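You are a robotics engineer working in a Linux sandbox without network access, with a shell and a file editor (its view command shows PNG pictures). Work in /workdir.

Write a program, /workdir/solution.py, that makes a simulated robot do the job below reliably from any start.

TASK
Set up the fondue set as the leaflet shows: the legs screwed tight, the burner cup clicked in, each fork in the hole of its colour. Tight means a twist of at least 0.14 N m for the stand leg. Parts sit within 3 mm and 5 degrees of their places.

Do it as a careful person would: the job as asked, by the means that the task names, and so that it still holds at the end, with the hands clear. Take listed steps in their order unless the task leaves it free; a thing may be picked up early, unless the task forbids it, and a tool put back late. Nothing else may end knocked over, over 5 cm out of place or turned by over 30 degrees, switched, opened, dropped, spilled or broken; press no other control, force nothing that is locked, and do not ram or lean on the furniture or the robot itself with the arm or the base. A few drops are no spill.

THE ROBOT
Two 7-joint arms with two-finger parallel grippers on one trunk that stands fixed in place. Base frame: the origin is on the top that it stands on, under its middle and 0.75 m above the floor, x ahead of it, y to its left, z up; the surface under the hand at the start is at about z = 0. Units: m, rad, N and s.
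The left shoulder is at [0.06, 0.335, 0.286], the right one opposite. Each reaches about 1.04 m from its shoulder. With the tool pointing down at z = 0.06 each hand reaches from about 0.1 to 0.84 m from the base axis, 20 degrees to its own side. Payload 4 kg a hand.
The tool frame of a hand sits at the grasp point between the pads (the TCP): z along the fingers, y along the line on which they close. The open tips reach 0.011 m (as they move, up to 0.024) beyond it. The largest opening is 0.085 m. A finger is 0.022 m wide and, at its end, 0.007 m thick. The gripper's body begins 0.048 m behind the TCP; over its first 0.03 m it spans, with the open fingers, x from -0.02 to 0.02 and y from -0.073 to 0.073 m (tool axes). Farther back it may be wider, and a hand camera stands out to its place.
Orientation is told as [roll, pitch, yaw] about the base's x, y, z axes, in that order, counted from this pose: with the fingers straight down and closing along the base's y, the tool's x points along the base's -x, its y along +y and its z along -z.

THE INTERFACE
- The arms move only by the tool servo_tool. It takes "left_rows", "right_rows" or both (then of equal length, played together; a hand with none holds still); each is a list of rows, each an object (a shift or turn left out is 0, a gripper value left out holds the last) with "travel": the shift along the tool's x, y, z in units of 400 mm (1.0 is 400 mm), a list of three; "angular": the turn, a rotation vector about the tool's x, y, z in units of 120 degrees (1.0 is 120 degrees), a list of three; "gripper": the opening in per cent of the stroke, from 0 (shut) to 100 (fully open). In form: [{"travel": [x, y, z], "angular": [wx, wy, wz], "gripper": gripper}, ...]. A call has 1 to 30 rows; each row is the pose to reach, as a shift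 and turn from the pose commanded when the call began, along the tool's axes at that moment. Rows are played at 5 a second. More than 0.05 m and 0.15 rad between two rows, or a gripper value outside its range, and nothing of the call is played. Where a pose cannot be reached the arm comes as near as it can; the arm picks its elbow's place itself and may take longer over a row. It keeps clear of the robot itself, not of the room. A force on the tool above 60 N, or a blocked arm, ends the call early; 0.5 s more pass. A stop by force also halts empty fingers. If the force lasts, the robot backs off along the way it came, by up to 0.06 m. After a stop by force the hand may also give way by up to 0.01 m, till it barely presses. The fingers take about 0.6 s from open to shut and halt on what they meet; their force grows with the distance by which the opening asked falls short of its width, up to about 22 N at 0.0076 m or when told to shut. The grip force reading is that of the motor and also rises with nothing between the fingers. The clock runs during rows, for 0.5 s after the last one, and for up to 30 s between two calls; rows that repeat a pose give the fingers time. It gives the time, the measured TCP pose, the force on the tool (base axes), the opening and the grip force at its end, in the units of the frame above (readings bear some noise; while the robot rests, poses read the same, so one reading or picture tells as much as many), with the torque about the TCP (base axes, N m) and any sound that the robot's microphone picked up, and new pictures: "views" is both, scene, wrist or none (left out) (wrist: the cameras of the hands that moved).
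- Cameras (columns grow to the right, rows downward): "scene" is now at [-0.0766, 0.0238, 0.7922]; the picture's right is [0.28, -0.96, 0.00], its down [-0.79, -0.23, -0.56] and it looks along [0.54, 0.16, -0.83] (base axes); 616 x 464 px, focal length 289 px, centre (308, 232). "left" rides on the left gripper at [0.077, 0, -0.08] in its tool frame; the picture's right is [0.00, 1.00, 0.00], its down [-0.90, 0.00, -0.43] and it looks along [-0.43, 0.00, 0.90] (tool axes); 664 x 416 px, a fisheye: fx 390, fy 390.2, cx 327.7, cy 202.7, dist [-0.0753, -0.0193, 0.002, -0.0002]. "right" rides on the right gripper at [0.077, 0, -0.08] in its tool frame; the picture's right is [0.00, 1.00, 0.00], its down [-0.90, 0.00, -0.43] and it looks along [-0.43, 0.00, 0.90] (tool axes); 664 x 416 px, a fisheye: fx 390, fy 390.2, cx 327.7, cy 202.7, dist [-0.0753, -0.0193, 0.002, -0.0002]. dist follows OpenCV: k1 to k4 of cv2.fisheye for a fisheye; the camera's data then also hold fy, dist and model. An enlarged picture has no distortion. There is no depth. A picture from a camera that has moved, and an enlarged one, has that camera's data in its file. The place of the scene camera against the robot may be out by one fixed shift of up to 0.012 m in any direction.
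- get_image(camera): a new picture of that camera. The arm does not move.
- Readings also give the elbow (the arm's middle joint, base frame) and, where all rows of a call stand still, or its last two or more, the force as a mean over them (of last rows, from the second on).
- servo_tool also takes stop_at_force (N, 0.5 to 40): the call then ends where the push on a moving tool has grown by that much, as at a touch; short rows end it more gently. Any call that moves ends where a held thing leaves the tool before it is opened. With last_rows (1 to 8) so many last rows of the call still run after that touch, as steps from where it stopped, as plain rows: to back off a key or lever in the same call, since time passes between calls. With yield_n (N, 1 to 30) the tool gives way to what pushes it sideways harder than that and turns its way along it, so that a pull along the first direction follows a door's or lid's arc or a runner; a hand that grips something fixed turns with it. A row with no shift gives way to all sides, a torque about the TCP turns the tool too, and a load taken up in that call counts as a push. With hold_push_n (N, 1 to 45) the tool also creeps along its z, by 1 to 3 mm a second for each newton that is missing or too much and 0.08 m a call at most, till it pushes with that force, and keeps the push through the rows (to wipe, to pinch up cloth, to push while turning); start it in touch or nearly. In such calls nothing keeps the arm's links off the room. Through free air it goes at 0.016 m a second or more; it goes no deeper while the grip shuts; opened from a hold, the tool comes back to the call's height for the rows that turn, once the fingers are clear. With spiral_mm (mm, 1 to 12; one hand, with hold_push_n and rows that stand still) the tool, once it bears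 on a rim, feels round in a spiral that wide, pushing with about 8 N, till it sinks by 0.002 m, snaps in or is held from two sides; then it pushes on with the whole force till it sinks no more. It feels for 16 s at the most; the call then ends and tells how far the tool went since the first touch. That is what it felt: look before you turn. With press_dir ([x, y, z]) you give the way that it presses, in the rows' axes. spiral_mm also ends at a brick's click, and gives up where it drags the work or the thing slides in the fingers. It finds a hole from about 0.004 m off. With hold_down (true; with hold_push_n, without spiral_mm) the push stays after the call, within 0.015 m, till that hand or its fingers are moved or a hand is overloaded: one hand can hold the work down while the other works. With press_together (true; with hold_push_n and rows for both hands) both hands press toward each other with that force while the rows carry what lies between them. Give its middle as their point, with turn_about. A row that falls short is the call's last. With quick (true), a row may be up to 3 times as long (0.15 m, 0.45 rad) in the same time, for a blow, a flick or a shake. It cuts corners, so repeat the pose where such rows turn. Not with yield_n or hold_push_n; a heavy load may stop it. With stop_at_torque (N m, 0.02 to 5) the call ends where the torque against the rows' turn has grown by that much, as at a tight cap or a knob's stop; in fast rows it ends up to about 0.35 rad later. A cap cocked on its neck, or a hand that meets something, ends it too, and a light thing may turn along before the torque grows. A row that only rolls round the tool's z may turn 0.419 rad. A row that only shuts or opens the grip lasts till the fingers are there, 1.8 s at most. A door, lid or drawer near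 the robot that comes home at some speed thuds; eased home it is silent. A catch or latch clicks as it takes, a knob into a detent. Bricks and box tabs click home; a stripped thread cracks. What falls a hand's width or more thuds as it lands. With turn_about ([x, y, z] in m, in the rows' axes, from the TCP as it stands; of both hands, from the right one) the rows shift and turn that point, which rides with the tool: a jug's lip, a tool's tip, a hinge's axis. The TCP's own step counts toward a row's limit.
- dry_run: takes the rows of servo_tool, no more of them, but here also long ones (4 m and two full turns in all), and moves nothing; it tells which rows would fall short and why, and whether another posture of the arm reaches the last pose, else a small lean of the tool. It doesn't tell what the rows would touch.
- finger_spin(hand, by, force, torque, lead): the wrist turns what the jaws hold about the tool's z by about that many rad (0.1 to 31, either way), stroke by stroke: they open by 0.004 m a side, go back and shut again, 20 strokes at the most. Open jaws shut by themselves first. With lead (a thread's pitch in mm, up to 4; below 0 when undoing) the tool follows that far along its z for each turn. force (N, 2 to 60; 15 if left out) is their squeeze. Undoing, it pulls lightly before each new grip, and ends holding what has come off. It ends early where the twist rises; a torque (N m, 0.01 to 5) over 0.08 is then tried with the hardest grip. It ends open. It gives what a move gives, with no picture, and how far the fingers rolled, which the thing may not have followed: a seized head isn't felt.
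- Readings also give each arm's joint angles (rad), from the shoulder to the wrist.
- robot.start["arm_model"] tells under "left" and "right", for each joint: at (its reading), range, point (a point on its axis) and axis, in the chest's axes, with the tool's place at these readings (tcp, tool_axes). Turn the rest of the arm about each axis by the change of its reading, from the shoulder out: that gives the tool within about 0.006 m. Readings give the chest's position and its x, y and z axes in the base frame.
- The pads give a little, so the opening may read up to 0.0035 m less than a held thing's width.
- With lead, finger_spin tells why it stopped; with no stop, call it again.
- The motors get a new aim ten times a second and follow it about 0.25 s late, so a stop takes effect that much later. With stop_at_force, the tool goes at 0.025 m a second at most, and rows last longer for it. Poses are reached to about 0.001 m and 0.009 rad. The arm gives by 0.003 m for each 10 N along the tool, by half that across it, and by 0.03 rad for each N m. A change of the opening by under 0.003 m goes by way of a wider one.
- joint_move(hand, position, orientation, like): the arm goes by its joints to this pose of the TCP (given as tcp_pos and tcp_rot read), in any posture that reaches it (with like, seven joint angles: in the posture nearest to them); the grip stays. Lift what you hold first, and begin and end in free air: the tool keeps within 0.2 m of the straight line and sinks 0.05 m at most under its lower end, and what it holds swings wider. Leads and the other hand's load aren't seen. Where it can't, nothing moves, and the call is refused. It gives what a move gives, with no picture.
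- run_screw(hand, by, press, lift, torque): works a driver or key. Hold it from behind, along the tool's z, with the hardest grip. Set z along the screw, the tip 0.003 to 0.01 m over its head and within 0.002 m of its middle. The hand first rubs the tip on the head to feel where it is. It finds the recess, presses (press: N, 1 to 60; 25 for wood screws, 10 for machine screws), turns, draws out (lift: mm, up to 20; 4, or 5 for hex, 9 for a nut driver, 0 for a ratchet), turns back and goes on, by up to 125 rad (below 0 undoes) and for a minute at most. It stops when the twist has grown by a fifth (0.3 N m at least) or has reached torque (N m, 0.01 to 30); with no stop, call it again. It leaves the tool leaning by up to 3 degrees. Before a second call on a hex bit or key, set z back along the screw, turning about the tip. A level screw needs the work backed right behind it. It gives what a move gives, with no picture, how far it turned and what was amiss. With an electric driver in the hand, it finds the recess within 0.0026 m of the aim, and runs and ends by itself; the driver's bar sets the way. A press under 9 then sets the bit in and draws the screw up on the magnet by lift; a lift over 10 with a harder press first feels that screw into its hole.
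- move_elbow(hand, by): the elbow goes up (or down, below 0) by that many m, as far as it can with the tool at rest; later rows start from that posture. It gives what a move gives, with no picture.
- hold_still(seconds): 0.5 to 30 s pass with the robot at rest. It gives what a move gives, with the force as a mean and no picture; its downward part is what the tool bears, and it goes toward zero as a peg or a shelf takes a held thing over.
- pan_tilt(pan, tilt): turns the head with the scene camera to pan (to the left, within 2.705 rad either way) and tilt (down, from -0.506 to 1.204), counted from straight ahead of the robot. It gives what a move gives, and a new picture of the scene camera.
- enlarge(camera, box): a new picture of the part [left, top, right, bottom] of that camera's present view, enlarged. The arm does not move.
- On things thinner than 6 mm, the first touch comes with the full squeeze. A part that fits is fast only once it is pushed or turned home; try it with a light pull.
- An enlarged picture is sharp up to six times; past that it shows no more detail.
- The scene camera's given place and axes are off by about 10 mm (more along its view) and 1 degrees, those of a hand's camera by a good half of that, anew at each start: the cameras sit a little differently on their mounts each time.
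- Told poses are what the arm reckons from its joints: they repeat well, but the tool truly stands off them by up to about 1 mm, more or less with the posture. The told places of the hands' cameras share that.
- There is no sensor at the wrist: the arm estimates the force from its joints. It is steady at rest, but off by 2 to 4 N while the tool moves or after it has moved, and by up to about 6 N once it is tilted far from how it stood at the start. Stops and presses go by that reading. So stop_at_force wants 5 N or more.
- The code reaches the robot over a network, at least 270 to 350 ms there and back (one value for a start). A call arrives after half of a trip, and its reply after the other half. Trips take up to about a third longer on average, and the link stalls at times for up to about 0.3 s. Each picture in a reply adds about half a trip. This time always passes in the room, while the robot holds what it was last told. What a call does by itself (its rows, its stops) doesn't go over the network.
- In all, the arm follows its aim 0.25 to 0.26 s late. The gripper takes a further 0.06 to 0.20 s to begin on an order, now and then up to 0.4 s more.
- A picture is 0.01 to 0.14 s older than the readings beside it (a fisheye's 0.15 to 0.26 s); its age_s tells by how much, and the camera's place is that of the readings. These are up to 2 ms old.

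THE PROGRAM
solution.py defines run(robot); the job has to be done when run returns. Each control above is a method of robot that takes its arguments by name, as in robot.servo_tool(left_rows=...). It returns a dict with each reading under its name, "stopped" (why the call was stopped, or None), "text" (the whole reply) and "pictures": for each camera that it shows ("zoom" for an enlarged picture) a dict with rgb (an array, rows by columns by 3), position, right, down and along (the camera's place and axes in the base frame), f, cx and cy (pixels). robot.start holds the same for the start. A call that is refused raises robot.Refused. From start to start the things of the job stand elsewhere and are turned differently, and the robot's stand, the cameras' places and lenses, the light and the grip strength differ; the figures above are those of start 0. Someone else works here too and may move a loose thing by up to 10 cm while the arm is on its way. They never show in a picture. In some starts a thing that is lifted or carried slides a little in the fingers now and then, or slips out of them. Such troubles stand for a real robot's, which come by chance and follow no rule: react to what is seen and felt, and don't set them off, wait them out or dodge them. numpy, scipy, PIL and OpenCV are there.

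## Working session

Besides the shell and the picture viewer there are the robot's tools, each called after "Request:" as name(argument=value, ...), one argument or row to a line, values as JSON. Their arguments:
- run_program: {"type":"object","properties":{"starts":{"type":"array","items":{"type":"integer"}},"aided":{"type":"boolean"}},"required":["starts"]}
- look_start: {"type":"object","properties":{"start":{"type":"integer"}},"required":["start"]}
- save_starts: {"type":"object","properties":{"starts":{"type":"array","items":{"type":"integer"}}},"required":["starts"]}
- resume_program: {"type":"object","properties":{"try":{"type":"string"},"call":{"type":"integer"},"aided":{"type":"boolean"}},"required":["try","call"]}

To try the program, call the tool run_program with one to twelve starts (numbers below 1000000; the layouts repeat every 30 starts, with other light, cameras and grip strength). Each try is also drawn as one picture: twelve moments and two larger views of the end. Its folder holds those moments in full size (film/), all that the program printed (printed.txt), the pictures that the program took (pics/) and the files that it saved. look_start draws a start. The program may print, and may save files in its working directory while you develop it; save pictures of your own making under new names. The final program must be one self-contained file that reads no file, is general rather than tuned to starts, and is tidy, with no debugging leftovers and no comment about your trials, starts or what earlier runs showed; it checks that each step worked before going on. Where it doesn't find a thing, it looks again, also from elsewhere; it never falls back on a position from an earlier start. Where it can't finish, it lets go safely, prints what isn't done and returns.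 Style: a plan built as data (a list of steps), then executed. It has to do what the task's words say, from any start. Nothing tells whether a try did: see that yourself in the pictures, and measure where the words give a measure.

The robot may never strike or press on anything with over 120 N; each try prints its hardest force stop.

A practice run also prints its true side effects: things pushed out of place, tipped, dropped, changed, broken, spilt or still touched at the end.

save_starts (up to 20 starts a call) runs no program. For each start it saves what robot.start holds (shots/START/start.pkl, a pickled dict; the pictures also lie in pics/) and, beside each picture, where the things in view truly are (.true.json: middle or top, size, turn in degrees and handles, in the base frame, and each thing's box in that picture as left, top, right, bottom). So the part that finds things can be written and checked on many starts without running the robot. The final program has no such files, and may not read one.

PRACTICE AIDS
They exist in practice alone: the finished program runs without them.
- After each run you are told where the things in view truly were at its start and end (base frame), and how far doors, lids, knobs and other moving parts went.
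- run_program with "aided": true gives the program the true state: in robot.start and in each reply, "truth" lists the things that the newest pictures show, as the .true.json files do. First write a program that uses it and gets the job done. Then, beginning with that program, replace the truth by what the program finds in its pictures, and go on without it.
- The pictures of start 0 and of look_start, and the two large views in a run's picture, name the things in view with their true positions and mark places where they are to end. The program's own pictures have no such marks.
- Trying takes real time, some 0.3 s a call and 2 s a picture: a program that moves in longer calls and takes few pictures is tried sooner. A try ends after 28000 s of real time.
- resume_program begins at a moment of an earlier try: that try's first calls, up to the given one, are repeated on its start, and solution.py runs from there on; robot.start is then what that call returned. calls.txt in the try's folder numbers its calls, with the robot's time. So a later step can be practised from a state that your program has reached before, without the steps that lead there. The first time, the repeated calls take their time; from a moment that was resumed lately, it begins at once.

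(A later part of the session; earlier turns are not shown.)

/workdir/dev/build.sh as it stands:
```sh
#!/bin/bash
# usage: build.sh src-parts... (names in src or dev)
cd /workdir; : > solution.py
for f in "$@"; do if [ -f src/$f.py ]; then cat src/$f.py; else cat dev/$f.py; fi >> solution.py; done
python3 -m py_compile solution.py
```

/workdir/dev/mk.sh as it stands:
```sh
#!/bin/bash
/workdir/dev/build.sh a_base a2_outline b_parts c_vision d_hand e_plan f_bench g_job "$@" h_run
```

View /workdir/runs/030_start306/film.png

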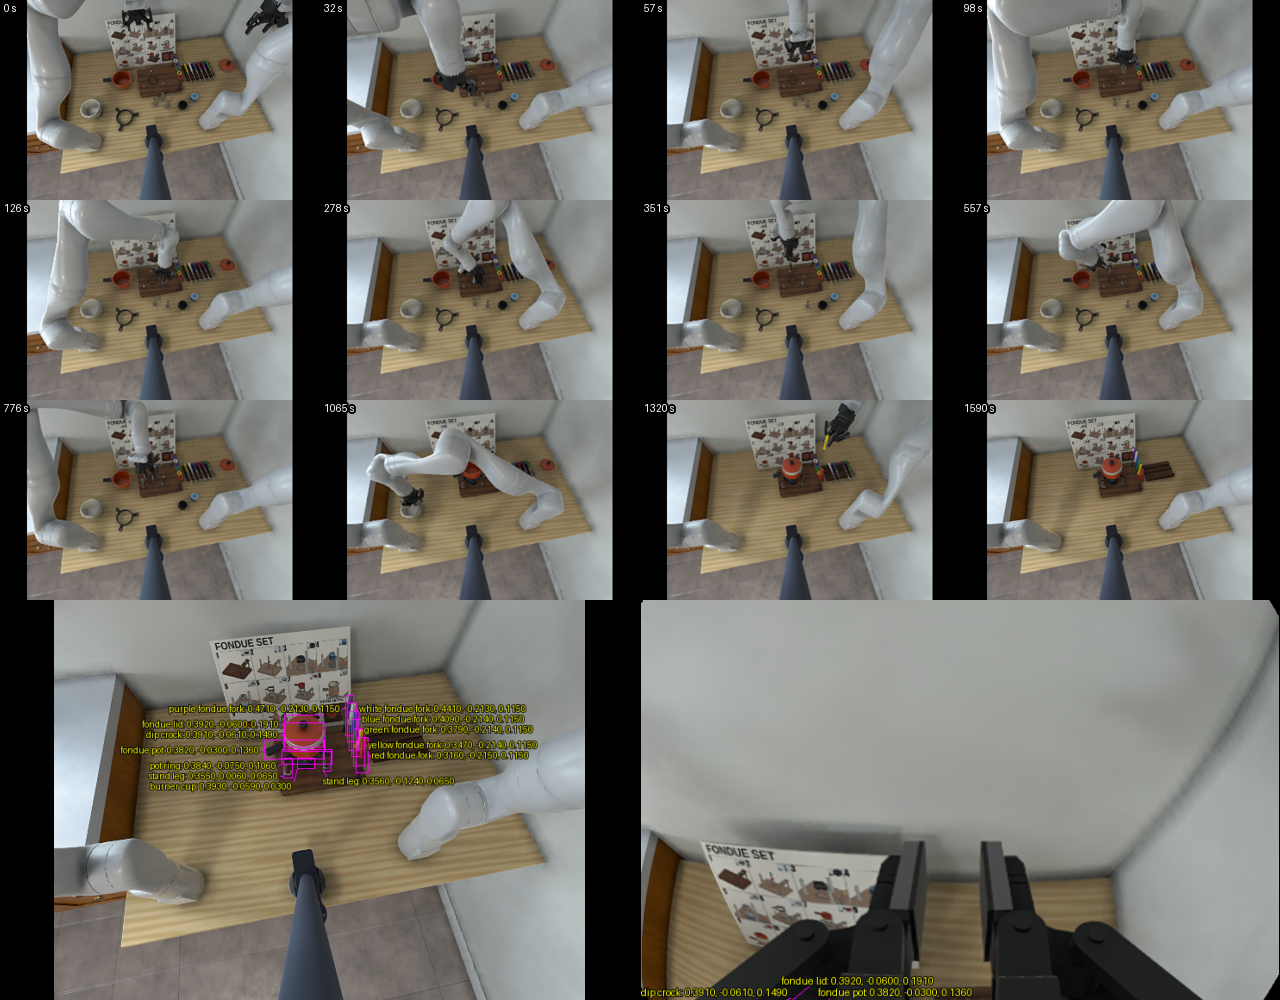

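```bash
cd /workdir/runs; for d in 02[0-9]_*; do [ -f $d/out.txt ] || continue; awk -v d=$d '/^== /{s=$0} /   sits/{ if (s ~ /crock|lid on|pot on/) {split(s,a," "); print d, a[4], $0}}' $d/out.txt; done | cut -c1-175 | awk '{k=$2; print}' | sort -k2,2 -s | head -150
```

```text
024_start0 crock    sits #419 True [-0.3 -0.7  0.1  0.0  0.0 -0.3] err [0.1 0.4 0.4] lean 0.0/0 0.92/171 0.91/171
024_start11 crock    sits #414 True [-0.3 -0.1 -0.3 -0.1 -0.0 -0.3] err [-0.0 -0.5 -0.3] lean 0.1/0 0.84/172 0.86/172
024_start12 crock    sits #423 True [ 0.2 -0.9  0.3 -0.2  0.0 -0.1] err [ 0.9 -0.4  1.0] lean 0.2/0 0.79/171 0.91/171
024_start13 crock    sits #481 True [ 0.8 -0.9  0.2  0.3  0.1  0.0] err [ 0.7 -0.4  0.2] lean 0.3/0 0.95/150 0.97/150
024_start14 crock    sits #440 True [-0.0 -0.3  0.7 -0.0  0.1  0.1] err [ 0.4 -0.1  0.7] lean 0.1/0 0.85/168 0.87/168
024_start15 crock    sits #419 True [-0.0 -0.4  0.8 -0.0 -0.0 -0.1] err [-0.0 -0.0  1.6] lean 0.1/0 0.87/169 0.85/169
024_start16 crock    sits #412 True [ 0.1  0.5  0.2 -0.0 -0.1 -0.2] err [-0.2 -0.2  0.0] lean 0.1/0 0.83/172 0.83/172
024_start17 crock    sits #407 True [ 0.1  0.2  0.7  0.2 -0.1  0.2] err [0.1 0.2 0.9] lean 0.2/0 0.92/169 0.93/169
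024_start18 crock    sits #498 True [-0.0 -0.8  0.4 -0.0  0.0  0.6] err [ 0.4 -0.0  0.9] lean 0.1/0 0.85/172 0.84/172
024_start19 crock    sits #405 True [ 0.6 -0.7  0.5 -0.0 -0.1  0.2] err [ 0.1 -0.6  0.6] lean 0.1/0 0.88/169 0.89/169
024_start25 crock    sits #498 True [ 0.2 -0.3  0.7  0.0 -0.1 -0.6] err [-0.3 -0.6  1.0] lean 0.1/0 0.82/168 0.84/168
024_start4 crock    sits #437 True [-0.2  0.1  0.6 -0.0  0.0  0.1] err [-0.5  0.8  0.8] lean 0.1/0 0.88/177 0.88/177
025_start12 crock    sits #426 True [-0.2 -0.8  0.4 -0.2 -0.0 -0.1] err [ 0.3 -0.7  0.9] lean 0.2/0 0.87/174 0.90/174
025_start20 crock    sits #522 True [ 0.3  0.4 -0.1  0.1 -0.0  0.2] err [-0.3 -0.5  0.1] lean 0.1/0 0.81/174 0.88/174
025_start21 crock    sits #445 True [ 0.7 -0.6  0.5 -0.0 -0.1  0.3] err [0.0 0.3 0.8] lean 0.1/0 0.89/170 0.89/170
025_start22 crock    sits #439 True [ 0.1  0.4  0.5  0.1  0.1 -0.3] err [-1.5  1.1  0.5] lean 0.2/0 0.86/166 0.87/166
025_start23 crock    sits #484 True [ 1.8 -0.5  0.1  0.2  0.2  0.0] err [1.1 0.4 0.1] lean 0.3/0 0.98/150 0.97/150
025_start24 crock    sits #482 True [0.3 0.7 0.7 0.3 0.1 0.1] err [-0.4  0.8  0.3] lean 0.3/0 0.82/178 0.84/178
025_start26 crock    sits #466 True [-0.4  0.2  0.6  0.2 -0.0  0.1] err [-0.8  0.9  0.7] lean 0.2/0 0.87/174 0.90/174
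025_start27 crock    sits #427 True [ 0.1 -0.2  0.8  0.0 -0.2  0.1] err [0.3 0.7 1.6] lean 0.3/0 0.90/173 0.92/173
025_start28 crock    sits #463 True [-0.4  0.2  0.2 -0.1  0.0  0.2] err [-0.2  0.4  0.1] lean 0.1/0 0.88/167 0.87/167
025_start29 crock    sits #436 True [-0.7 -0.4 -0.4  0.0 -0.1 -0.5] err [-0.3 -0.3  0.6] lean 0.1/0 0.91/170 0.89/170
025_start3 crock    sits #445 True [ 0.5 -0.4  0.5  0.1  0.0 -0.0] err [-0.3 -0.4  0.3] lean 0.1/0 0.83/175 0.89/175
025_start6 crock    sits #445 True [-0.4  0.5  0.8  0.2 -0.1  0.2] err [0.0 0.2 0.7] lean 0.2/0 0.83/180 0.83/180
026_start122 crock    sits #485 True [ 0.9 -0.4  0.8  0.2 -0.3 -0.3]  0.90/153 0.93/153
026_start125 crock    sits #467 True [ 0.5 -0.3  0.5  0.1  0.1  0.4]  0.86/172 0.90/172
026_start127 crock    sits #425 True [-0.1  1.4  0.6  0.3 -0.0  0.0]  0.98/149 0.98/149
026_start128 crock    sits #476 True [ 0.4  0.3  0.5  0.1 -0.2 -0.2]  0.92/183 0.88/183
026_start129 crock    sits #467 True [ 0.5  0.1  0.3  0.1 -0.1  0.1]  0.83/168 0.83/168
026_start130 crock    sits #478 True [ 1.3 -0.6  0.4 -0.0 -0.2  0.1]  0.93/168 0.92/168
026_start138 crock    sits #422 True [ 0.3 -0.1  0.2 -0.1 -0.1 -0.1]  0.92/168 0.92/168
026_start140 crock    sits #429 True [-0.0  0.1  0.2  0.1 -0.1  0.2]  0.86/175 0.89/175
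026_start142 crock    sits #417 True [1.5 0.4 0.5 0.1 0.2 0.4]  0.88/169 0.88/169
026_start146 crock    sits #432 True [-0.6 -0.2  0.6 -0.0  0.0 -0.3]  0.88/173 0.88/173
028_start0 crock    sits #582 True [-0.6  0.0  0.8 -0.1 -0.1 -0.0] err [0.2 0.4 1.3] lean 0.2/0 0.91/169 0.92/169
028_start16 crock    sits #572 True [ 0.6 -0.0  0.4  0.0 -0.2  0.4] err [0.9 0.1 0.5] lean 0.2/0 0.88/170 0.91/170
028_start19 crock    sits #654 True [ 0.2  0.2  1.3  0.3 -0.1 -0.1] err [0.6 1.0 1.6] lean 0.3/0 0.87/173 0.90/173
028_start2 crock    sits #624 True [ 0.1  0.3  0.5 -0.0 -0.2  0.1] err [-0.2  0.1  1.1] lean 0.2/0 0.92/169 0.92/169
028_start27 crock    sits #587 True [ 0.6 -0.8  0.3 -0.1 -0.2 -0.3] err [0.2 0.4 0.2] lean 0.2/0 0.90/172 0.92/172
028_start3 crock    sits #593 True [1.5 0.8 0.6 0.0 0.0 0.0] err [-0.5 -0.6  0.8] lean 0.1/0 0.84/169 0.89/169
029_start1 crock    sits #553 True [0.1 0.1 0.8 0.1 0.1 0.1] err [-0.2  0.2  0.8] lean 0.1/0 0.80/172 0.85/172
029_start12 crock    sits #581 True [-0.1 -0.9  0.1 -0.2  0.1 -0.3] err [-0.1 -0.2  0.7] lean 0.3/0 0.87/173 0.90/173
029_start14 crock    sits #546 True [-0.3 -0.3  0.7 -0.0  0.0 -0.3] err [0.8 0.5 1.2] lean 0.0/0 0.83/168 0.87/168
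029_start15 crock    sits #573 True [ 0.2 -0.3  1.0  0.2  0.1  0.5] err [-0.2  0.6  0.9] lean 0.2/0 0.89/171 0.89/171
029_start17 crock    sits #498 True [ 0.9 -0.0  0.5  0.2 -0.1  0.1] err [-0.4 -0.0  0.8] lean 0.2/0 0.91/170 0.91/170
029_start18 crock    sits #570 True [-0.2  0.8  0.7  0.1  0.2 -0.0] err [-1.0 -0.1  1.0] lean 0.3/0 0.76/176 0.84/176
029_start21 crock    sits #512 True [ 0.3  0.3  0.2 -0.0 -0.0 -0.7] err [-0.3 -0.0  0.5] lean 0.0/0 0.90/169 0.85/169
029_start4 crock    sits #651 True [ 0.1 -0.1 -0.4 -0.2 -0.0  0.2] err [-0.2 -0.2  0.1] lean 0.2/0 0.87/179 0.88/179
029_start6 crock    sits #541 True [-0.3  0.5  0.7  0.1 -0.1 -0.1] err [ 0.4 -0.1  0.8] lean 0.1/0 0.88/174 0.85/174
024_start0 lid    sits #447 True [ 0.3 -0.3  0.6  0.0  0.1 -0.1] err [-0.2  0.2 -0.6] lean 0.2/0 0.97/80 1.00/80
024_start11 lid    sits #443 True [ 0.1  0.2  0.4 -0.1  0.0  0.1] err [-0.8  0.0 -0.3] lean 0.1/0 0.96/80 1.00/80
024_start12 lid    sits #454 True [ 0.1 -0.3  0.7  0.2 -0.0 -0.1] err [ 0.2 -0.4 -0.3] lean 0.2/0 0.99/80 1.00/80
024_start13 lid    sits #510 True [ 0.2 -0.0  0.4 -0.0  0.1  0.1] err [-0.6 -0.2 -0.2] lean 0.1/0 0.93/80 0.99/80
024_start14 lid    sits #468 True [ 1.0  0.5  0.5  0.2 -0.1 -0.0] err [ 0.4  0.1 -0.5] lean 0.3/0 0.94/80 0.99/80
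024_start15 lid    sits #448 True [ 0.1  0.5  0.6 -0.1 -0.3 -0.0] err [ 0.9  1.2 -0.5] lean 0.3/0 0.93/80 0.93/80
024_start16 lid    sits #440 True [-0.8 -0.0  0.4 -0.0 -0.2 -0.0] err [ 0.1  0.0 -0.8] lean 0.2/0 0.90/79 0.96/79
024_start17 lid    sits #437 True [-0.3 -0.3  0.9  0.1 -0.0  0.1] err [-0.1 -0.8  0.1] lean 0.1/0 0.95/80 0.95/80
024_start18 lid    sits #526 False [-0.3  1.0  2.9  1.2  0.1  0.0] err [0.5 0.7 2.3] lean 1.2/0 0.86/72 0.72/72
024_start18 lid    sits #529 True [-0.2  0.2  0.6  0.0 -0.1  0.0] err [ 0.7 -0.3 -0.1] lean 0.1/0 0.95/80 1.00/80
024_start19 lid    sits #433 True [ 0.4  0.1  0.6  0.0 -0.1 -0.0] err [ 1.4 -0.3 -0.0] lean 0.1/0 0.91/79 0.99/79
024_start25 lid    sits #526 True [ 0.5 -0.0  0.9  0.1  0.1  0.0] err [ 0.0  0.3 -0.0] lean 0.1/0 0.97/80 1.00/80
024_start4 lid    sits #465 True [ 0.3  0.1 -0.1  0.2  0.0 -0.0] err [ 0.1  0.1 -1.2] lean 0.2/0 0.96/80 1.00/80
025_start12 lid    sits #457 True [-0.0  0.3  0.7  0.0  0.0 -0.0] err [-0.5 -0.4  0.0] lean 0.1/0 0.97/80 0.99/80
025_start20 lid    sits #552 True [ 0.7  0.1  0.8  0.0  0.0 -0.0] err [-0.0  0.5  0.3] lean 0.0/0 0.97/79 1.00/79
025_start21 lid    sits #476 True [ 0.2 -0.3  0.6 -0.0 -0.2  0.0] err [ 1.1 -1.0 -0.3] lean 0.2/0 0.95/80 0.99/80
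025_start22 lid    sits #467 True [ 0.2  0.1  1.4  0.0 -0.3  0.0] err [0.2 0.3 0.6] lean 0.3/0 0.94/80 1.00/80
025_start23 lid    sits #513 True [ 0.5  0.1  0.6 -0.0 -0.4  0.0] err [ 1.4 -0.0 -1.0] lean 0.4/0 0.88/80 1.00/80
025_start24 lid    sits #511 True [-0.4 -0.1  1.1  0.1  0.1 -0.0] err [-1.2  0.6  0.6] lean 0.1/0 0.96/80 1.00/80
025_start26 lid    sits #497 True [-0.4  0.3  1.1  0.1  0.0 -0.0] err [-0.7  0.5  0.4] lean 0.1/0 0.95/80 1.00/80
025_start27 lid    sits #455 True [-0.6 -0.1  0.6  0.1 -0.0 -0.1] err [ 0.7  0.8 -0.8] lean 0.1/0 0.86/80 0.97/80
025_start28 lid    sits #491 True [ 0.1  0.5  0.9  0.2 -0.3  0.0] err [0.7 1.3 0.2] lean 0.4/0 0.94/80 1.00/80
025_start29 lid    sits #464 True [-0.0  0.8  0.7 -0.0 -0.2 -0.0] err [1.2 0.2 0.0] lean 0.2/0 0.94/80 1.00/80
025_start3 lid    sits #483 True [ 0.1 -0.5  0.2 -0.2 -0.1 -0.0] err [ 0.1 -0.5 -0.8] lean 0.2/0 0.94/77 1.00/77
025_start6 lid    sits #472 True [ 0.3 -0.4  0.8  0.1 -0.2  0.0] err [ 0.3  0.1 -0.3] lean 0.3/0 0.88/80 0.97/80
026_start122 lid    sits #512 True [-0.3 -0.7  0.4 -0.1 -0.1 -0.0]  0.99/80 1.00/80
026_start125 lid    sits #495 True [ 0.2  0.4  0.8  0.1 -0.3  0.1]  0.96/80 1.00/80
026_start127 lid    sits #454 True [-0.0 -0.1  1.4  0.1  0.3 -0.0]  1.00/80 0.95/80
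026_start128 lid    sits #505 True [0.1 0.3 0.8 0.2 0.0 0.0]  0.93/80 1.00/80
026_start129 lid    sits #503 True [-0.1 -0.4  0.8  0.2  0.1 -0.1]  1.00/80 1.00/80
026_start130 lid    sits #506 True [-0.5  0.2  0.6 -0.1  0.1  0.0]  0.99/80 1.00/80
026_start138 lid    sits #450 True [-0.3 -0.4  0.7 -0.1 -0.2 -0.0]  1.00/75 1.00/75
026_start140 lid    sits #459 True [-0.0 -0.3  0.2 -0.0  0.1 -0.0]  0.95/79 1.00/79
026_start142 lid    sits #445 True [ 0.9 -0.0  0.3 -0.0 -0.1 -0.1]  0.97/80 1.00/80
026_start146 lid    sits #461 True [-0.3  0.2  0.7 -0.1  0.1 -0.0]  0.93/80 0.99/80
028_start16 lid    sits #602 True [-0.4 -0.2  0.3 -0.1 -0.2  0.0] err [-0.2 -0.1 -1.0] lean 0.2/0 0.91/79 0.99/79
028_start19 lid    sits #684 True [ 0.1  0.7  0.6 -0.0 -0.0 -0.0] err [0.8 0.6 0.1] lean 0.1/0 0.90/79 1.00/79
028_start3 lid    sits #623 True [ 0.7  0.1  0.6  0.0 -0.1 -0.1] err [ 1.0 -1.9 -0.1] lean 0.1/0 0.95/80 0.97/80
029_start1 lid    sits #581 True [-0.1 -0.6  0.3 -0.0  0.0  0.0] err [-0.6  1.0 -1.0] lean 0.1/0 0.97/80 0.99/80
029_start12 lid    sits #612 True [-0.5 -0.2  0.5  0.1  0.1 -0.1] err [-0.1 -0.1 -0.4] lean 0.1/0 0.99/80 0.99/80
029_start14 lid    sits #574 True [-0.4  0.1  0.3 -0.1  0.0 -0.1] err [ 0.2 -0.3 -0.6] lean 0.1/0 0.99/80 1.00/80
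029_start15 lid    sits #602 True [0.8 0.8 0.7 0.3 0.1 0.0] err [-0.5 -0.3 -0.4] lean 0.3/0 0.95/80 0.99/80
029_start17 lid    sits #558 True [-0.5  0.6  0.5 -0.1  0.2 -0.0] err [-0.1 -0.5 -0.4] lean 0.3/0 0.99/80 1.00/80
029_start18 lid    sits #608 True [-1.7 -2.1  0.6  0.1 -0.2 -0.0] err [ 1.4  0.5 -0.4] lean 0.3/0 0.94/80 0.99/80
029_start21 lid    sits #538 True [-0.3  0.1  0.5  0.1  0.0  0.0] err [ 1.1  1.1 -0.5] lean 0.1/0 0.97/79 1.00/79
029_start4 lid    sits #679 True [-0.4  0.5  0.8 -0.0 -0.2  0.0] err [0.5 0.6 0.2] lean 0.3/0 0.95/80 1.00/80
029_start6 lid    sits #569 True [ 0.6  0.2  1.1  0.0  0.0 -0.0] err [ 0.2  0.8 -0.1] lean 0.0/0 0.92/79 0.95/79
024_start0 pot    sits #391 True [ 0.0 -0.0  0.0 -0.0 -0.0  0.0] err [-0.0  0.4 -0.3] lean 0.1/0 yaw 110.2/110.0 0.95/153 0.97/153 0.95/153 0.97/153
024_start11 pot    sits #386 True [-0.0  0.0 -0.0  0.0  0.0 -0.6] err [0.5 0.2 0.3] lean 0.1/0 yaw 110.2/110.0 0.96/157 0.98/157 0.96/157 0.98/157
024_start12 pot    sits #396 True [ 0.0 -0.0  0.0 -0.0 -0.0 -1.2] err [ 0.2 -0.5  0.0] lean 0.1/0 yaw 109.4/110.0 0.94/154 0.95/154 0.94/154 0.95/154
024_start13 pot    sits #452 True [-0.0  0.0 -0.0 -0.0  0.0  0.0] err [-0.3 -0.5 -0.3] lean 0.0/0 yaw 110.0/110.0 0.96/157 0.99/157 0.96/157 0.98/157
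024_start14 pot    sits #413 True [ 0.0 -0.0  0.0 -0.0 -0.0 -0.0] err [0.4 0.2 0.0] lean 0.2/0 yaw 109.8/110.0 0.90/157 0.92/157 0.90/157 0.92/157
024_start15 pot    sits #390 True [ 0.0 -0.0  0.0 -0.0 -0.0 -0.0] err [-0.3  0.7  0.0] lean 0.5/0 yaw 110.7/111.0 0.87/159 0.96/159 0.87/159 0.96/159
024_start16 pot    sits #382 True [ 0.0 -0.0  0.0 -0.0 -0.0  0.0] err [-0.1 -0.5 -0.2] lean 0.0/0 yaw 110.0/110.0 0.88/157 0.90/157 0.88/157 0.90/157
024_start17 pot    sits #377 True [ 0.0 -0.0  0.0 -0.0 -0.0  0.6] err [-0.2  0.0  0.3] lean 0.1/0 yaw 108.7/108.0 0.97/152 0.96/152 0.97/152 0.95/152
024_start18 pot    sits #435 False [ 0.0  0.0  0.0  0.0 -0.0 -0.5] err [-0.2  0.5  0.1] lean 0.1/0 yaw 106.4/107.0 0.85/149 0.89/149 0.97/150 0.95/150
024_start18 pot    sits #438 False [ 0.0  0.0  0.0  0.0 -0.0  0.2] err [-0.2  0.3  0.0] lean 0.1/0 yaw 106.6/107.0 0.87/137 0.85/137 0.99/137 0.91/137
024_start18 pot    sits #441 False [ 0.0 -0.0  0.0 -0.0 -0.0 -0.0] err [-0.0  0.0 -0.2] lean 0.1/0 yaw 106.4/107.0 0.98/137 0.91/137 0.98/137 0.91/137
024_start18 pot    sits #468 False [-0.4  0.2  0.1 -0.1 -0.1 -1.7] err [-0.3  0.5 -0.2] lean 0.1/0 yaw 108.4/108.0 0.97/143 0.97/143
024_start18 pot    sits #471 True [-0.0  0.0 -0.0  0.0  0.0 -0.0] err [ 0.1  0.4 -0.5] lean 0.1/0 yaw 107.8/108.0 0.89/131 0.97/131 0.89/131 0.97/131
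024_start19 pot    sits #377 True [ 0.0 -0.0  0.0 -0.0 -0.0  0.0] err [ 0.6 -0.0  0.3] lean 0.1/0 yaw 110.2/110.0 0.97/158 0.99/158 0.97/158 0.99/158
024_start25 pot    sits #471 True [ 0.0 -0.0  0.0 -0.0 -0.0  0.0] err [-0.4 -0.2  0.1] lean 0.0/0 yaw 110.6/111.0 0.94/156 0.99/156 0.94/156 0.99/156
024_start4 pot    sits #407 False [ 0.0  0.0 -0.0  0.0  0.0 -0.5] err [34.8 -9.0  0.2] lean 0.1/0 yaw 39.9/109.0 0.93/152 0.99/152 0.89/161 0.93/160
024_start4 pot    sits #410 True [-0.0 -0.0 -0.0 -0.0  0.0  0.0] err [ 0.3  0.6 -0.3] lean 0.1/0 yaw 108.8/109.0 0.99/161 0.96/161 0.99/161 0.97/161
025_start12 pot    sits #398 True [ 0.0  0.1 -0.1  0.1 -0.0 -0.5] err [ 0.5 -0.5  0.2] lean 0.1/0 yaw 108.8/109.0 0.96/160 0.93/160 0.96/158 0.97/158
025_start20 pot    sits #490 False [ 0.4 -0.2 -0.7 -0.0  0.1 -0.6] err [-0.6 -0.2 -0.4] lean 0.1/0 yaw 109.9/110.0 0.95/157 0.97/157
025_start20 pot    sits #493 True [ 0.0  0.0  0.0  0.0 -0.0  0.6] err [-1.3 -0.3  0.0] lean 0.1/0 yaw 110.7/110.0 0.96/125 0.98/125 0.96/125 0.98/125
025_start21 pot    sits #418 True [-0.0 -0.0 -0.0 -0.0  0.0 -0.0] err [-0.2  0.3 -0.0] lean 0.0/0 yaw 110.6/111.0 0.97/156 0.97/156 0.97/156 0.97/156
025_start22 pot    sits #412 True [-0.0 -0.0  0.0 -0.0  0.0 -0.0] err [-0.9  1.1  0.4] lean 0.3/0 yaw 106.7/107.0 0.92/154 0.92/154 0.92/154 0.92/154
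025_start23 pot    sits #451 True [-0.0  0.0 -0.0  0.0  0.0 -0.0] err [ 0.8 -0.1 -0.9] lean 0.2/0 yaw 110.3/111.0 0.97/157 0.97/157 0.97/157 0.97/157
025_start24 pot    sits #455 True [-0.0 -0.0 -0.0 -0.0  0.0  0.0] err [-0.3  1.3 -0.2] lean 0.2/0 yaw 110.3/110.0 0.98/160 0.99/160 0.98/160 0.99/160
025_start26 pot    sits #437 True [ 0.0  0.0  0.0  0.0  0.0 -0.0] err [-0.9  0.2  0.1] lean 0.1/0 yaw 110.0/110.0 0.96/153 0.92/153 0.96/153 0.92/153
025_start27 pot    sits #400 True [ 0.0 -0.0  0.0 -0.0 -0.0  0.0] err [ 0.4 -0.4  1.3] lean 0.2/0 yaw 109.9/110.0 0.97/155 0.99/155 0.97/155 0.99/155
025_start28 pot    sits #435 True [ 0.0  0.0  0.0  0.0 -0.0 -0.0] err [-0.2  0.5 -0.5] lean 0.0/0 yaw 109.0/109.0 0.95/152 0.97/152 0.95/152 0.97/152
025_start29 pot    sits #409 True [-0.0 -0.0 -0.0 -0.0  0.0  0.0] err [-0.1 -0.9 -0.2] lean 0.2/0 yaw 108.9/109.0 0.97/156 0.99/156 0.97/156 0.99/156
025_start3 pot    sits #418 True [-0.0  0.0  0.0  0.0  0.0 -0.0] err [ 0.1 -0.3 -0.5] lean 0.1/0 yaw 108.7/109.0 0.98/156 0.99/156 0.98/156 0.99/156
025_start6 pot    sits #418 True [ 0.0 -0.0  0.0 -0.0 -0.0  0.0] err [-0.5  0.1 -0.5] lean 0.2/0 yaw 110.0/110.0 0.92/158 0.96/158 0.92/158 0.96/158
026_start121 pot    sits #396 True [ 0.0 -0.0  0.0 -0.0 -0.0  0.0]  0.96/154 0.92/154 0.96/154 0.92/154
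026_start122 pot    sits #459 True [-0.0 -0.0 -0.0 -0.0  0.0  0.0]  0.94/157 0.98/157 0.94/157 0.98/157
026_start125 pot    sits #440 True [-0.0 -0.0 -0.0 -0.0  0.0  0.0]  0.97/155 0.98/155 0.97/155 0.98/155
026_start127 pot    sits #398 True [ 0.0  0.0  0.0  0.0 -0.0 -0.0]  0.95/155 0.98/155 0.95/155 0.98/155
026_start128 pot    sits #447 True [ 0.0  0.0  0.0  0.0 -0.0 -0.0]  0.85/158 0.91/158 0.85/158 0.91/158
026_start129 pot    sits #439 True [-0.0 -0.0 -0.0 -0.0  0.0  0.0]  0.95/155 0.97/155 0.95/155 0.97/155
026_start130 pot    sits #451 True [ 0.0 -0.0  0.0 -0.0 -0.0  0.0]  0.88/155 0.92/155 0.88/156 0.91/156
026_start138 pot    sits #395 True [ 0.0  0.0  0.0  0.0 -0.0  0.0]  0.93/154 0.95/154 0.93/154 0.95/154
026_start140 pot    sits #402 True [-0.0 -0.0  0.0 -0.0  0.0  0.0]  0.97/155 0.97/155 0.97/155 0.97/155
026_start142 pot    sits #390 True [ 0.0  0.0  0.0  0.0 -0.0 -0.0]  0.97/153 0.99/153 0.97/153 0.99/153
026_start146 pot    sits #402 True [ 0.0  0.0  0.0  0.0 -0.0  0.0]  0.95/155 0.92/155 0.95/155 0.92/155
028_start0 pot    sits #555 True [ 0.0  0.0  0.0  0.0 -0.0 -0.0] err [-0.4  0.7  0.2] lean 0.1/0 yaw 109.9/110.0 0.95/153 0.95/153 0.95/153 0.95/153
028_start16 pot    sits #511 True [ 0.0 -0.0  0.0 -0.0 -0.0  0.0] err [ 0.5  0.9 -0.1] lean 0.2/0 yaw 109.8/110.0 0.87/156 0.91/156 0.87/156 0.91/156
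028_start19 pot    sits #595 True [-0.0 -0.0 -0.0 -0.0  0.0  0.0] err [-0.1 -0.2  0.1] lean 0.2/0 yaw 109.6/110.0 0.97/157 0.99/157 0.97/157 0.99/157
028_start2 pot    sits #570 True [-0.0 -0.0 -0.0 -0.0 -0.0 -0.6] err [ 0.9 -0.6 -0.8] lean 0.2/0 yaw 109.8/110.0 0.94/155 0.96/155 0.95/155 0.96/155
028_start27 pot    sits #560 True [ 0.0 -0.0  0.0 -0.0 -0.0  0.0] err [-0.0  0.5 -0.7] lean 0.1/0 yaw 110.1/110.0 0.96/155 0.99/155 0.96/155 0.99/155
028_start3 pot    sits #566 True [ 0.0 -0.0  0.0 -0.0 -0.0  0.0] err [-0.2  0.3 -0.3] lean 0.3/0 yaw 109.7/110.0 0.96/157 0.97/157 0.95/157 0.97/157
029_start1 pot    sits #524 True [ 0.0 -0.0  0.0 -0.0 -0.0  0.1] err [-0.7  0.3 -0.3] lean 0.1/0 yaw 110.7/110.0 0.94/158 0.97/158 0.94/157 0.96/157
029_start12 pot    sits #555 True [-0.0  0.0  0.0  0.0  0.0 -0.6] err [-0.1 -0.3 -0.2] lean 0.1/0 yaw 109.5/110.0 0.99/151 1.00/151 0.99/151 1.00/151
029_start14 pot    sits #517 False [-0.2  0.4  0.2 -0.1 -0.2  1.6] err [ 1.0  0.1 -0.1] lean 0.2/0 yaw 111.5/111.0 0.87/147 0.98/147
029_start14 pot    sits #520 True [-0.0  0.0 -0.0  0.0  0.0 -0.0] err [ 0.9  0.8 -0.3] lean 0.2/0 yaw 111.0/111.0 0.92/127 0.97/127 0.92/127 0.97/127
029_start15 pot    sits #517 True [-0.0 -0.0 -0.0 -0.0  0.0 -0.0] err [0.4 0.7 0.1] lean 0.0/0 yaw 109.7/110.0 0.96/156 0.97/156 0.96/156 0.97/156
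029_start17 pot    sits #469 True [-0.0 -0.0 -0.0 -0.0  0.0  0.0] err [-0.1  0.3 -0.8] lean 0.1/0 yaw 109.6/110.0 0.97/151 0.97/151 0.97/151 0.97/151
029_start18 pot    sits #512 True [ 0.0  0.0  0.0  0.0 -0.0  0.0] err [ 0.1  0.6 -0.7] lean 0.1/0 yaw 110.1/110.0 0.96/153 0.96/153 0.96/153 0.96/153
```

```bash
cd /workdir; dev/mk.sh logger
```

```text
(no output)
```

Request:
run_program(
  starts=[300,306],
)

```text
start 300: the program ran to its end; ended at 1541 s after 662 calls; force stops 0; side effects: none; picture: runs/031_start300/film.png
truly, at the start (base frame, m): red fondue fork middle [0.408, -0.187, 0.022], turned -91.0 degrees; yellow fondue fork middle [0.41, -0.091, 0.022], turned -91.0 degrees; green fondue fork middle [0.408, -0.251, 0.022], turned -91.0 degrees; blue fondue fork middle [0.409, -0.155, 0.022], turned -91.0 degrees; white fondue fork middle [0.409, -0.123, 0.022], turned -91.0 degrees; purple fondue fork middle [0.408, -0.219, 0.022], turned -91.0 degrees; fuel tin middle [0.202, -0.28, 0.019], turned -106.0 degrees; burner damper middle [0.325, -0.332, 0.009], turned 170.0 degrees; pot ring middle [0.224, 0.389, 0.008], turned -107.0 degrees; fondue pot middle [0.448, 0.371, 0.031], turned 86.0 degrees; dip crock middle [0.203, 0.604, 0.029], turned -19.0 degrees; fondue lid middle [0.463, -0.372, 0.019], turned -114.0 degrees; stand leg middle [0.113, 0.142, 0.047], turned 44.0 degrees; stand leg middle [0.219, 0.053, 0.047], turned -103.0 degrees; stand leg middle [0.255, -0.129, 0.047], turned -86.0 degrees; burner cup middle [0.134, 0.069, 0.012], turned 46.0 degrees
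truly, at the end (base frame, m): red fondue fork middle [0.317, -0.015, 0.115], turned 16.0 degrees; yellow fondue fork middle [0.349, -0.015, 0.115], turned 26.0 degrees; green fondue fork middle [0.38, -0.015, 0.115], turned 36.0 degrees; blue fondue fork middle [0.409, -0.014, 0.115], turned 31.0 degrees; white fondue fork middle [0.44, -0.015, 0.115], turned 29.0 degrees; purple fondue fork middle [0.472, -0.014, 0.115], turned 14.0 degrees; fuel tin middle [0.395, 0.141, 0.041], turned -75.0 degrees; burner damper middle [0.394, 0.142, 0.062], turned 174.0 degrees; pot ring middle [0.413, 0.14, 0.106], turned -90.0 degrees; fondue pot middle [0.385, 0.171, 0.136], turned 110.0 degrees; dip crock middle [0.395, 0.14, 0.149], turned 176.0 degrees; fondue lid middle [0.395, 0.14, 0.191], turned -24.0 degrees; stand leg middle [0.357, 0.205, 0.065], turned 30.0 degrees; stand leg middle [0.357, 0.075, 0.065], turned -132.0 degrees; stand leg middle [0.47, 0.14, 0.065], turned -72.0 degrees; burner cup middle [0.395, 0.14, 0.03], turned -15.0 degrees
The fondue set is set up.

start 306: the program ran to its end; ended at 1686 s after 719 calls; force stops 0; side effects: none; picture: runs/031_start306/film.png
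truly, at the start (base frame, m): red fondue fork middle [0.405, -0.404, 0.022], turned -88.0 degrees; yellow fondue fork middle [0.402, -0.308, 0.022], turned -88.0 degrees; green fondue fork middle [0.407, -0.468, 0.022], turned -88.0 degrees; blue fondue fork middle [0.404, -0.372, 0.022], turned -88.0 degrees; white fondue fork middle [0.403, -0.34, 0.022], turned -88.0 degrees; purple fondue fork middle [0.406, -0.436, 0.022], turned -88.0 degrees; fuel tin middle [0.223, -0.296, 0.019], turned -96.0 degrees; burner damper middle [0.168, -0.455, 0.009], turned -147.0 degrees; pot ring middle [0.176, 0.13, 0.008], turned -175.0 degrees; fondue pot middle [0.424, 0.169, 0.031], turned 84.0 degrees; dip crock middle [0.249, 0.33, 0.029], turned 150.0 degrees; fondue lid middle [0.438, -0.615, 0.019], turned 142.0 degrees; stand leg middle [0.2, -0.118, 0.047], turned 172.0 degrees; stand leg middle [0.254, -0.098, 0.047], turned -115.0 degrees; stand leg middle [0.228, -0.044, 0.047], turned -3.0 degrees; burner cup middle [0.186, -0.213, 0.012], turned -158.0 degrees
truly, at the end (base frame, m): red fondue fork middle [0.317, -0.213, 0.115], turned 58.0 degrees; yellow fondue fork middle [0.347, -0.213, 0.115], turned 59.0 degrees; green fondue fork middle [0.378, -0.213, 0.115], turned 32.0 degrees; blue fondue fork middle [0.409, -0.213, 0.115], turned 29.0 degrees; white fondue fork middle [0.441, -0.213, 0.115], turned 30.0 degrees; purple fondue fork middle [0.472, -0.213, 0.115], turned -58.0 degrees; fuel tin middle [0.394, -0.059, 0.041], turned -66.0 degrees; burner damper middle [0.394, -0.059, 0.062], turned 168.0 degrees; pot ring middle [0.384, -0.074, 0.106], turned 150.0 degrees; fondue pot middle [0.382, -0.028, 0.136], turned 110.0 degrees; dip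 crock middle [0.393, -0.059, 0.149], turned 127.0 degrees; fondue lid middle [0.393, -0.058, 0.191], turned -143.0 degrees; stand leg middle [0.469, -0.059, 0.065], turned -158.0 degrees; stand leg middle [0.356, -0.124, 0.065], turned -131.0 degrees; stand leg middle [0.356, 0.006, 0.065], turned 27.0 degrees; burner cup middle [0.394, -0.059, 0.03], turned -128.0 degrees
Setback (put the crock into the pot): the crock has slipped from the fingers.
Setback (put the purple fork into its hole): the right arm was stopped: stopped (right hand): the held thing left the tool; the commanded pose is now the measured one.
The fondue set is set up.
```

```bash
cd /workdir/runs; awk '/== put the crock/,/== put the red/' 031_start306/out.txt | cut -c1-200 | head -70; echo ......; awk '/== put the purple/,/== clear/' 031_start306/out.txt | cut -c1-200 | head -60; echo ......;  awk '/== put the yellow/,/== put the green/' 031_start300/out.txt | cut -c1-200 | head -40
```

```text
== put the crock into the pot #399 t 1033.0 cpu 38
   choose_carry #399 right cost 2.0 tilt 0.00 at [250.0 330.9   0.0] cpu 2.3 
   review #402 0.64   0.64/170
   pinpoint #404 True [ 0.8 -0.9  0.0  0.0  0.0  0.0]  0.55/152
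 # 412 servo_tool 1056.8 stopped in row 9 (right hand): the held thing left the tool
!! Setback (put the crock into the pot): the crock has slipped from the fingers.
   search #423 found ['crock'] 0.83/199 0.83/199 0.46/199 0.41/199
   locate #423 crock search 0.99 -> 0.87  at [-31.4 317.7  45.5] cpu 24 0.79/214 0.85/200 0.86/168 0.80/212
   choose_carry #423 left cost 1.9 tilt 0.00 at [364.3 262.5   1.5] cpu 21.4 
   review #426 0.75   0.75/167
   pinpoint #428 True [ 0.4 -1.1 -1.3 -0.5 -0.5 -0.1]  0.92/157
   take #434 hold 0 opening 10.5 slant 0.01 
   way_out [0.0 0.0 0.0]
   in_hand #441 [ 0.2  0.7 -0.4  0.2 -0.3 -0.1]  0.91/123 0.84/143
   track_board #441 [-2.0 -3.3 -0.1  0.0  0.0  0.2] 0.81/58
   in_hand #444 [ 0.0  0.0 -0.0  0.0 -0.1 -0.0]  0.89/123 0.83/143
   track_board #444 [-0.7  0.5 -0.3  0.0  0.0  0.1] 0.88/68
 # 448 servo_tool 1155.0 stopped in row 17 (left hand): force
   lower #448 short 0.5 F [ 0.2  1.3 -0.8] 
   track_board #452 [ 1.0 -0.3  0.0 -0.0 -0.0 -0.2] 0.91/209
   sits #452 True [-0.7 -0.1  0.3  0.0 -0.0  0.0]  0.89/169 0.91/169
== put the lid on #452 t 1158.7 cpu 89
   choose_carry #452 right cost 1.8 tilt 0.20 at [ 438.9 -612.6    0.0] cpu 1.5 
   review #456 1.00   1.00/80 0.99/103 0.99/103
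   pinpoint #458 True [-0.4 -1.0  0.0  0.0  0.0 -0.0]  0.89/70
   grip #464 0.0000 -> 0.0236 25.9 N
   in_hand #469 [ 0.2 -0.1  0.3  0.4 -0.4  0.0]  0.96/69 1.00/69
   track_board #469 [-0.8  1.8 -0.2  0.0  0.0  0.1] 0.91/136
   in_hand #472 [-0.0 -0.0 -0.0 -0.0  0.0  0.0]  0.97/69 0.97/69
   track_board #472 [-0.2 -0.8 -0.8  0.1  0.0 -0.0] 0.87/204
 # 476 servo_tool 1201.4 stopped in row 9 (right hand): force
   lower #476 short 1.3 F [1.3 1.9 2.7] 
   track_board #480 [-0.8  1.4 -0.4  0.0  0.0  0.2] 0.92/233
   sits #480 True [ 0.0  0.1  1.0  0.5  0.4 -0.0]  0.89/80 1.00/80
== put the red fork into its hole #480 t 1205.1 cpu 92
......
== put the purple fork into its hole #636 t 1504.1 cpu 109
   choose_carry #636 right cost 4.6 tilt 0.38 at [ 318.7 -437.3   22.0] cpu 2.1 
   review #641 0.70   0.98/95 0.98/95
   pinpoint #643 True [ 0.0 -1.3  0.1 -0.7 -0.2 -0.0]  0.95/94
 # 652 joint_move 1537.4 heard: thud | stopped (right hand): the held thing left the tool
!! Setback (put the purple fork into its hole): the right arm was stopped: stopped (right hand): the held thing left the tool; the commanded pose is now the measured one.
   search #660 found ['purple fork'] 0.87/97 0.87/97
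   locate #660 purple fork search 0.90 -> 0.91  at [  -3.6 -302.5   15.7] cpu 7 0.92/88 0.89/89 0.82/105 0.92/90
   choose_carry #660 NONE cpu 0.7 
   choose_carry #660 right cost 5.8 tilt 0.38 at [ 341.2 -467.7   29.1] cpu 7.0 
   review #663 0.92   0.92/87 0.92/87
   pinpoint #665 True [-0.6  3.5 -0.0 -0.0  0.1 -0.0]  0.89/79
   take #671 hold 9 opening 4.0 slant 1.30 
   way_out [0.0 0.0 0.0]
   choose_spot #675 lean 90 tool 0.27 at [420.8 263.2  25.8] 
   in_hand #680 [ 0.1  1.1  0.5  0.8 -0.1  0.0]  0.87/69 0.91/69
 # 682 servo_tool 1619.9 stopped in row 20 (right hand): force
   lower #682 short 4.6 F [-0.7  0.2  1.5] 
   choose_carry #684 right cost 3.2 tilt 0.38 at [466.0 262.4   6.5] cpu 0.5 
   review #687 0.73   0.73/95 0.67/95
   pinpoint #689 True [-0.2 -1.5 -3.4 -0.7  0.1 -0.0]  0.88/95
   in_hand #703 [ 0.4 -0.9 -0.3 -0.2 -0.2 -0.0]  0.72/94 0.69/94
   track_board #703 [-0.2  0.7  0.3 -0.0  0.1  0.2] 0.78/86
   in_hand #706 [-0.1 -0.1  0.4 -0.2 -0.0 -0.1]  0.71/94 0.77/94
   track_board #706 [-0.7 -0.4 -0.0  0.0  0.0 -0.0] 0.78/97
 # 710 servo_tool 1669.5 stopped in row 30 (right hand): force
   lower #710 short 0.8 F [-2.1  1.9 -0.1] 
   track_board #714 [ 0.4 -0.4  0.4 -0.0 -0.0 -0.0] 0.74/223
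   sits #714 True [ 0.7  1.7  0.7  1.0 -0.0  0.2]  0.89/76 0.89/76
== look the set over #714 t 1673.7 cpu 131
   track_board #718 [-3.5  1.6 -0.1  0.0  0.0  0.3] 0.75/199
   sits #718 True [-0.4  0.5  1.3  0.4 -0.0  0.1]  0.99/80
   track_board #718 [-0.2  0.0 -0.1  0.0  0.0  0.1] 0.77/196
   sits #718 True [ 0.5  0.0 -0.1 -0.1  0.2 -0.0]  0.91/67
   track_board #718 [-0.0 -0.0 -0.1  0.0  0.0  0.0] 0.77/196
   sits #718 True [-0.0 -0.2 -0.2 -0.2  0.1  0.1]  0.87/67
   track_board #718 [ 0.0 -0.0 -0.1  0.0  0.0 -0.0] 0.77/195
   sits #718 True [ 0.3 -0.1  0.1 -0.1 -0.1 -0.0]  0.90/63
   track_board #718 [-0.0  0.0 -0.1  0.0  0.0  0.0] 0.78/196
   sits #718 True [ 0.4  0.7 -0.2 -0.5 -0.3  0.0]  0.81/62
   track_board #718 [ 0.0 -0.0 -0.1  0.0  0.0 -0.0] 0.77/196
   sits #718 True [ 0.9  0.6 -0.1  0.1 -0.1 -0.0]  0.87/70
   track_board #718 [ 0.0 -0.0 -0.1  0.0  0.0 -0.0] 0.77/197
   sits #718 True [ 0.9  0.8 -0.0 -0.3  0.4 -0.0]  0.52/24
== clear the hands away #718 t 1681.9 cpu 132
......
== put the yellow fork into its hole #485 t 1180.5 cpu 50
   choose_carry #485 right cost 5.5 tilt 0.25 at [323.1 -89.0  22.0] cpu 1.4 
   review #490 0.94   0.89/99 0.91/99 0.90/98 0.91/98
   pinpoint #492 True [-0.1 -0.8  0.3 -0.4 -0.1  0.0]  0.91/96
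 # 503 REFUSED joint_move was refused: it found no way there; nothing moved
   in_hand #510 [-0.5 -0.4 -0.5 -0.0 -0.0 -0.3]  0.68/87 0.82/87
   track_board #510 [0.0 0.0 0.0 0.0 0.0 0.0] 
   in_hand #513 [ 0.2  0.2 -0.1  0.2 -0.1  0.0]  0.82/87 0.79/87
   track_board #513 [0.0 0.0 0.0 0.0 0.0 0.0] 
 # 517 servo_tool 1244.6 stopped in row 30 (right hand): force
   lower #517 short -1.9 F [-6.7  1.2  1.8] 
   track_board #521 [-0.4  0.1 -1.1  0.0 -0.1  0.0] 0.78/245
   sits #521 True [-0.4  1.0 -1.1  0.1  0.1  0.1]  0.94/78 0.99/78
== put the green fork into its hole #521 t 1248.5 cpu 53
```

```bash
cd /workdir; dev/mk.sh; diff dev/sol_030.py solution.py; awk 'length>120' solution.py | wc -l; grep -nE "truth|open\(|pickle|import os|start [0-9]|run [0-9]{3}|TODO|debug" solution.py; python3 -m pyflakes solution.py 2>&1 | head; cp solution.py dev/sol_032.py
```

```text
10c10
< from itertools import product
---
> from itertools import chain, islice, product
505a506,511
>     def settled(self, pose):
>         """The pose in which it comes to rest on the table if it is let go at a slight slant."""
>         axis = unit(np.cross(Z, pose[:3, 2]) + 1e-9 * X)
>         rest = self.laid(turn(axis, lean(self.on_table()) - lean(pose)) @ pose)
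>         return shift(*self.points(pose)[:, :2].mean(0)) @ rest
> 
1298a1305,1308
> def ranked(choices):
>     return sorted(filter(None, choices), key=lambda choice: choice.cost + effort(choice.hand.posture, choice.posture))
> 
> 
1300,1301c1310
<     ranked = sorted(filter(None, choices), key=lambda choice: choice.cost + effort(choice.hand.posture, choice.posture))
<     return next(filter(usable, ranked), None)
---
>     return next(filter(usable, ranked(choices)), None)
1729c1738,1739
<         self.load, self.banned, self.rolled = None, [], 0.0
---
>         self.load, self.rolled = None, 0.0
>         self.banned, self.used = [], []     # the grasps, and the spots on the table, not to be tried again in a step
2071a2082
>         costs += sum(0.1 * (np.linalg.norm(spots - spot, axis=1) < 0.06) for spot in self.used)
2075,2076c2086,2087
<     def choose_spot(self):
<         """How to put the held part down on the table: as it rests, or else as nearly so as the hand can turn it."""
---
>     def set_downs(self):
>         """The ways to put the held part on the table: as it rests, then as nearly so as the hand can turn it."""
2078c2089
<         kind, obstacles = load.part.kind, {hand: self.obstacles(hand) for hand in self.hands}
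---
>         kind, obstacles = load.part.kind, self.obstacles(load.hand, load.part)
2083,2087c2094,2115
<                 goals = [goal for goal in goals if lean(goal) < 0.1
<                          or any(approachable(hand, kind, goal, obstacles[hand]) for hand in self.hands)]
<                 if goals and (choice := best_place(load, goals, obstacles[load.hand])) and self.route(choice):
<                     return choice
<         raise Hopeless(f"there is no free spot for the {load.part.name}")
---
>                 yield from ranked(best_place(load, [goal], obstacles) for goal in goals)
> 
>     def choose_spot(self):
>         """Where to put the held part down: if it can be, so that it can go from there straight to its place."""
>         part, held = self.load.part, self.load.held
>         kind, obstacles = part.kind, {hand: self.obstacles(hand, part) for hand in self.hands}
>         step = next(step for step in self.steps if step.part == part.name)
>         goals = kind.turns(self.bench.board.pose @ self.place(step))
> 
>         def handy(choice):
>             there = Part(part.name, kind, kind.settled(choice.tool @ held))
>             return (apart(there.pose, choice.tool @ held)[1] < 0.3
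>                     and any(best_carry(hand, there, goals, obstacles[hand], [], 10) for hand in self.hands))
> 
>         def in_reach(choice):
>             pose = choice.tool @ held
>             return lean(pose) < 0.1 or any(approachable(hand, kind, pose, obstacles[hand]) for hand in self.hands)
> 
>         for choice in chain(filter(handy, islice(self.set_downs(), 100)), filter(in_reach, self.set_downs())):
>             if self.route(choice):
>                 return choice
>         raise Hopeless(f"there is no free spot for the {part.name}")
2106a2135
>         self.used.append(part.lost_at)
2280c2309
<                 self.banned.clear()
---
>                 self.banned, self.used = [], []
0
python3.13: No module named pyflakes
```

```bash
cd /workdir; sed -i 's/# the grasps, and the spots on the table, not to be tried again in a step/# the grasps, and the spots on the table, that the step is to avoid/' src/g_job.py; dev/mk.sh; grep -n "that the step is to avoid" solution.py; cp solution.py dev/sol_032.py
```

```text
1739:        self.banned, self.used = [], []     # the grasps, and the spots on the table, that the step is to avoid
```

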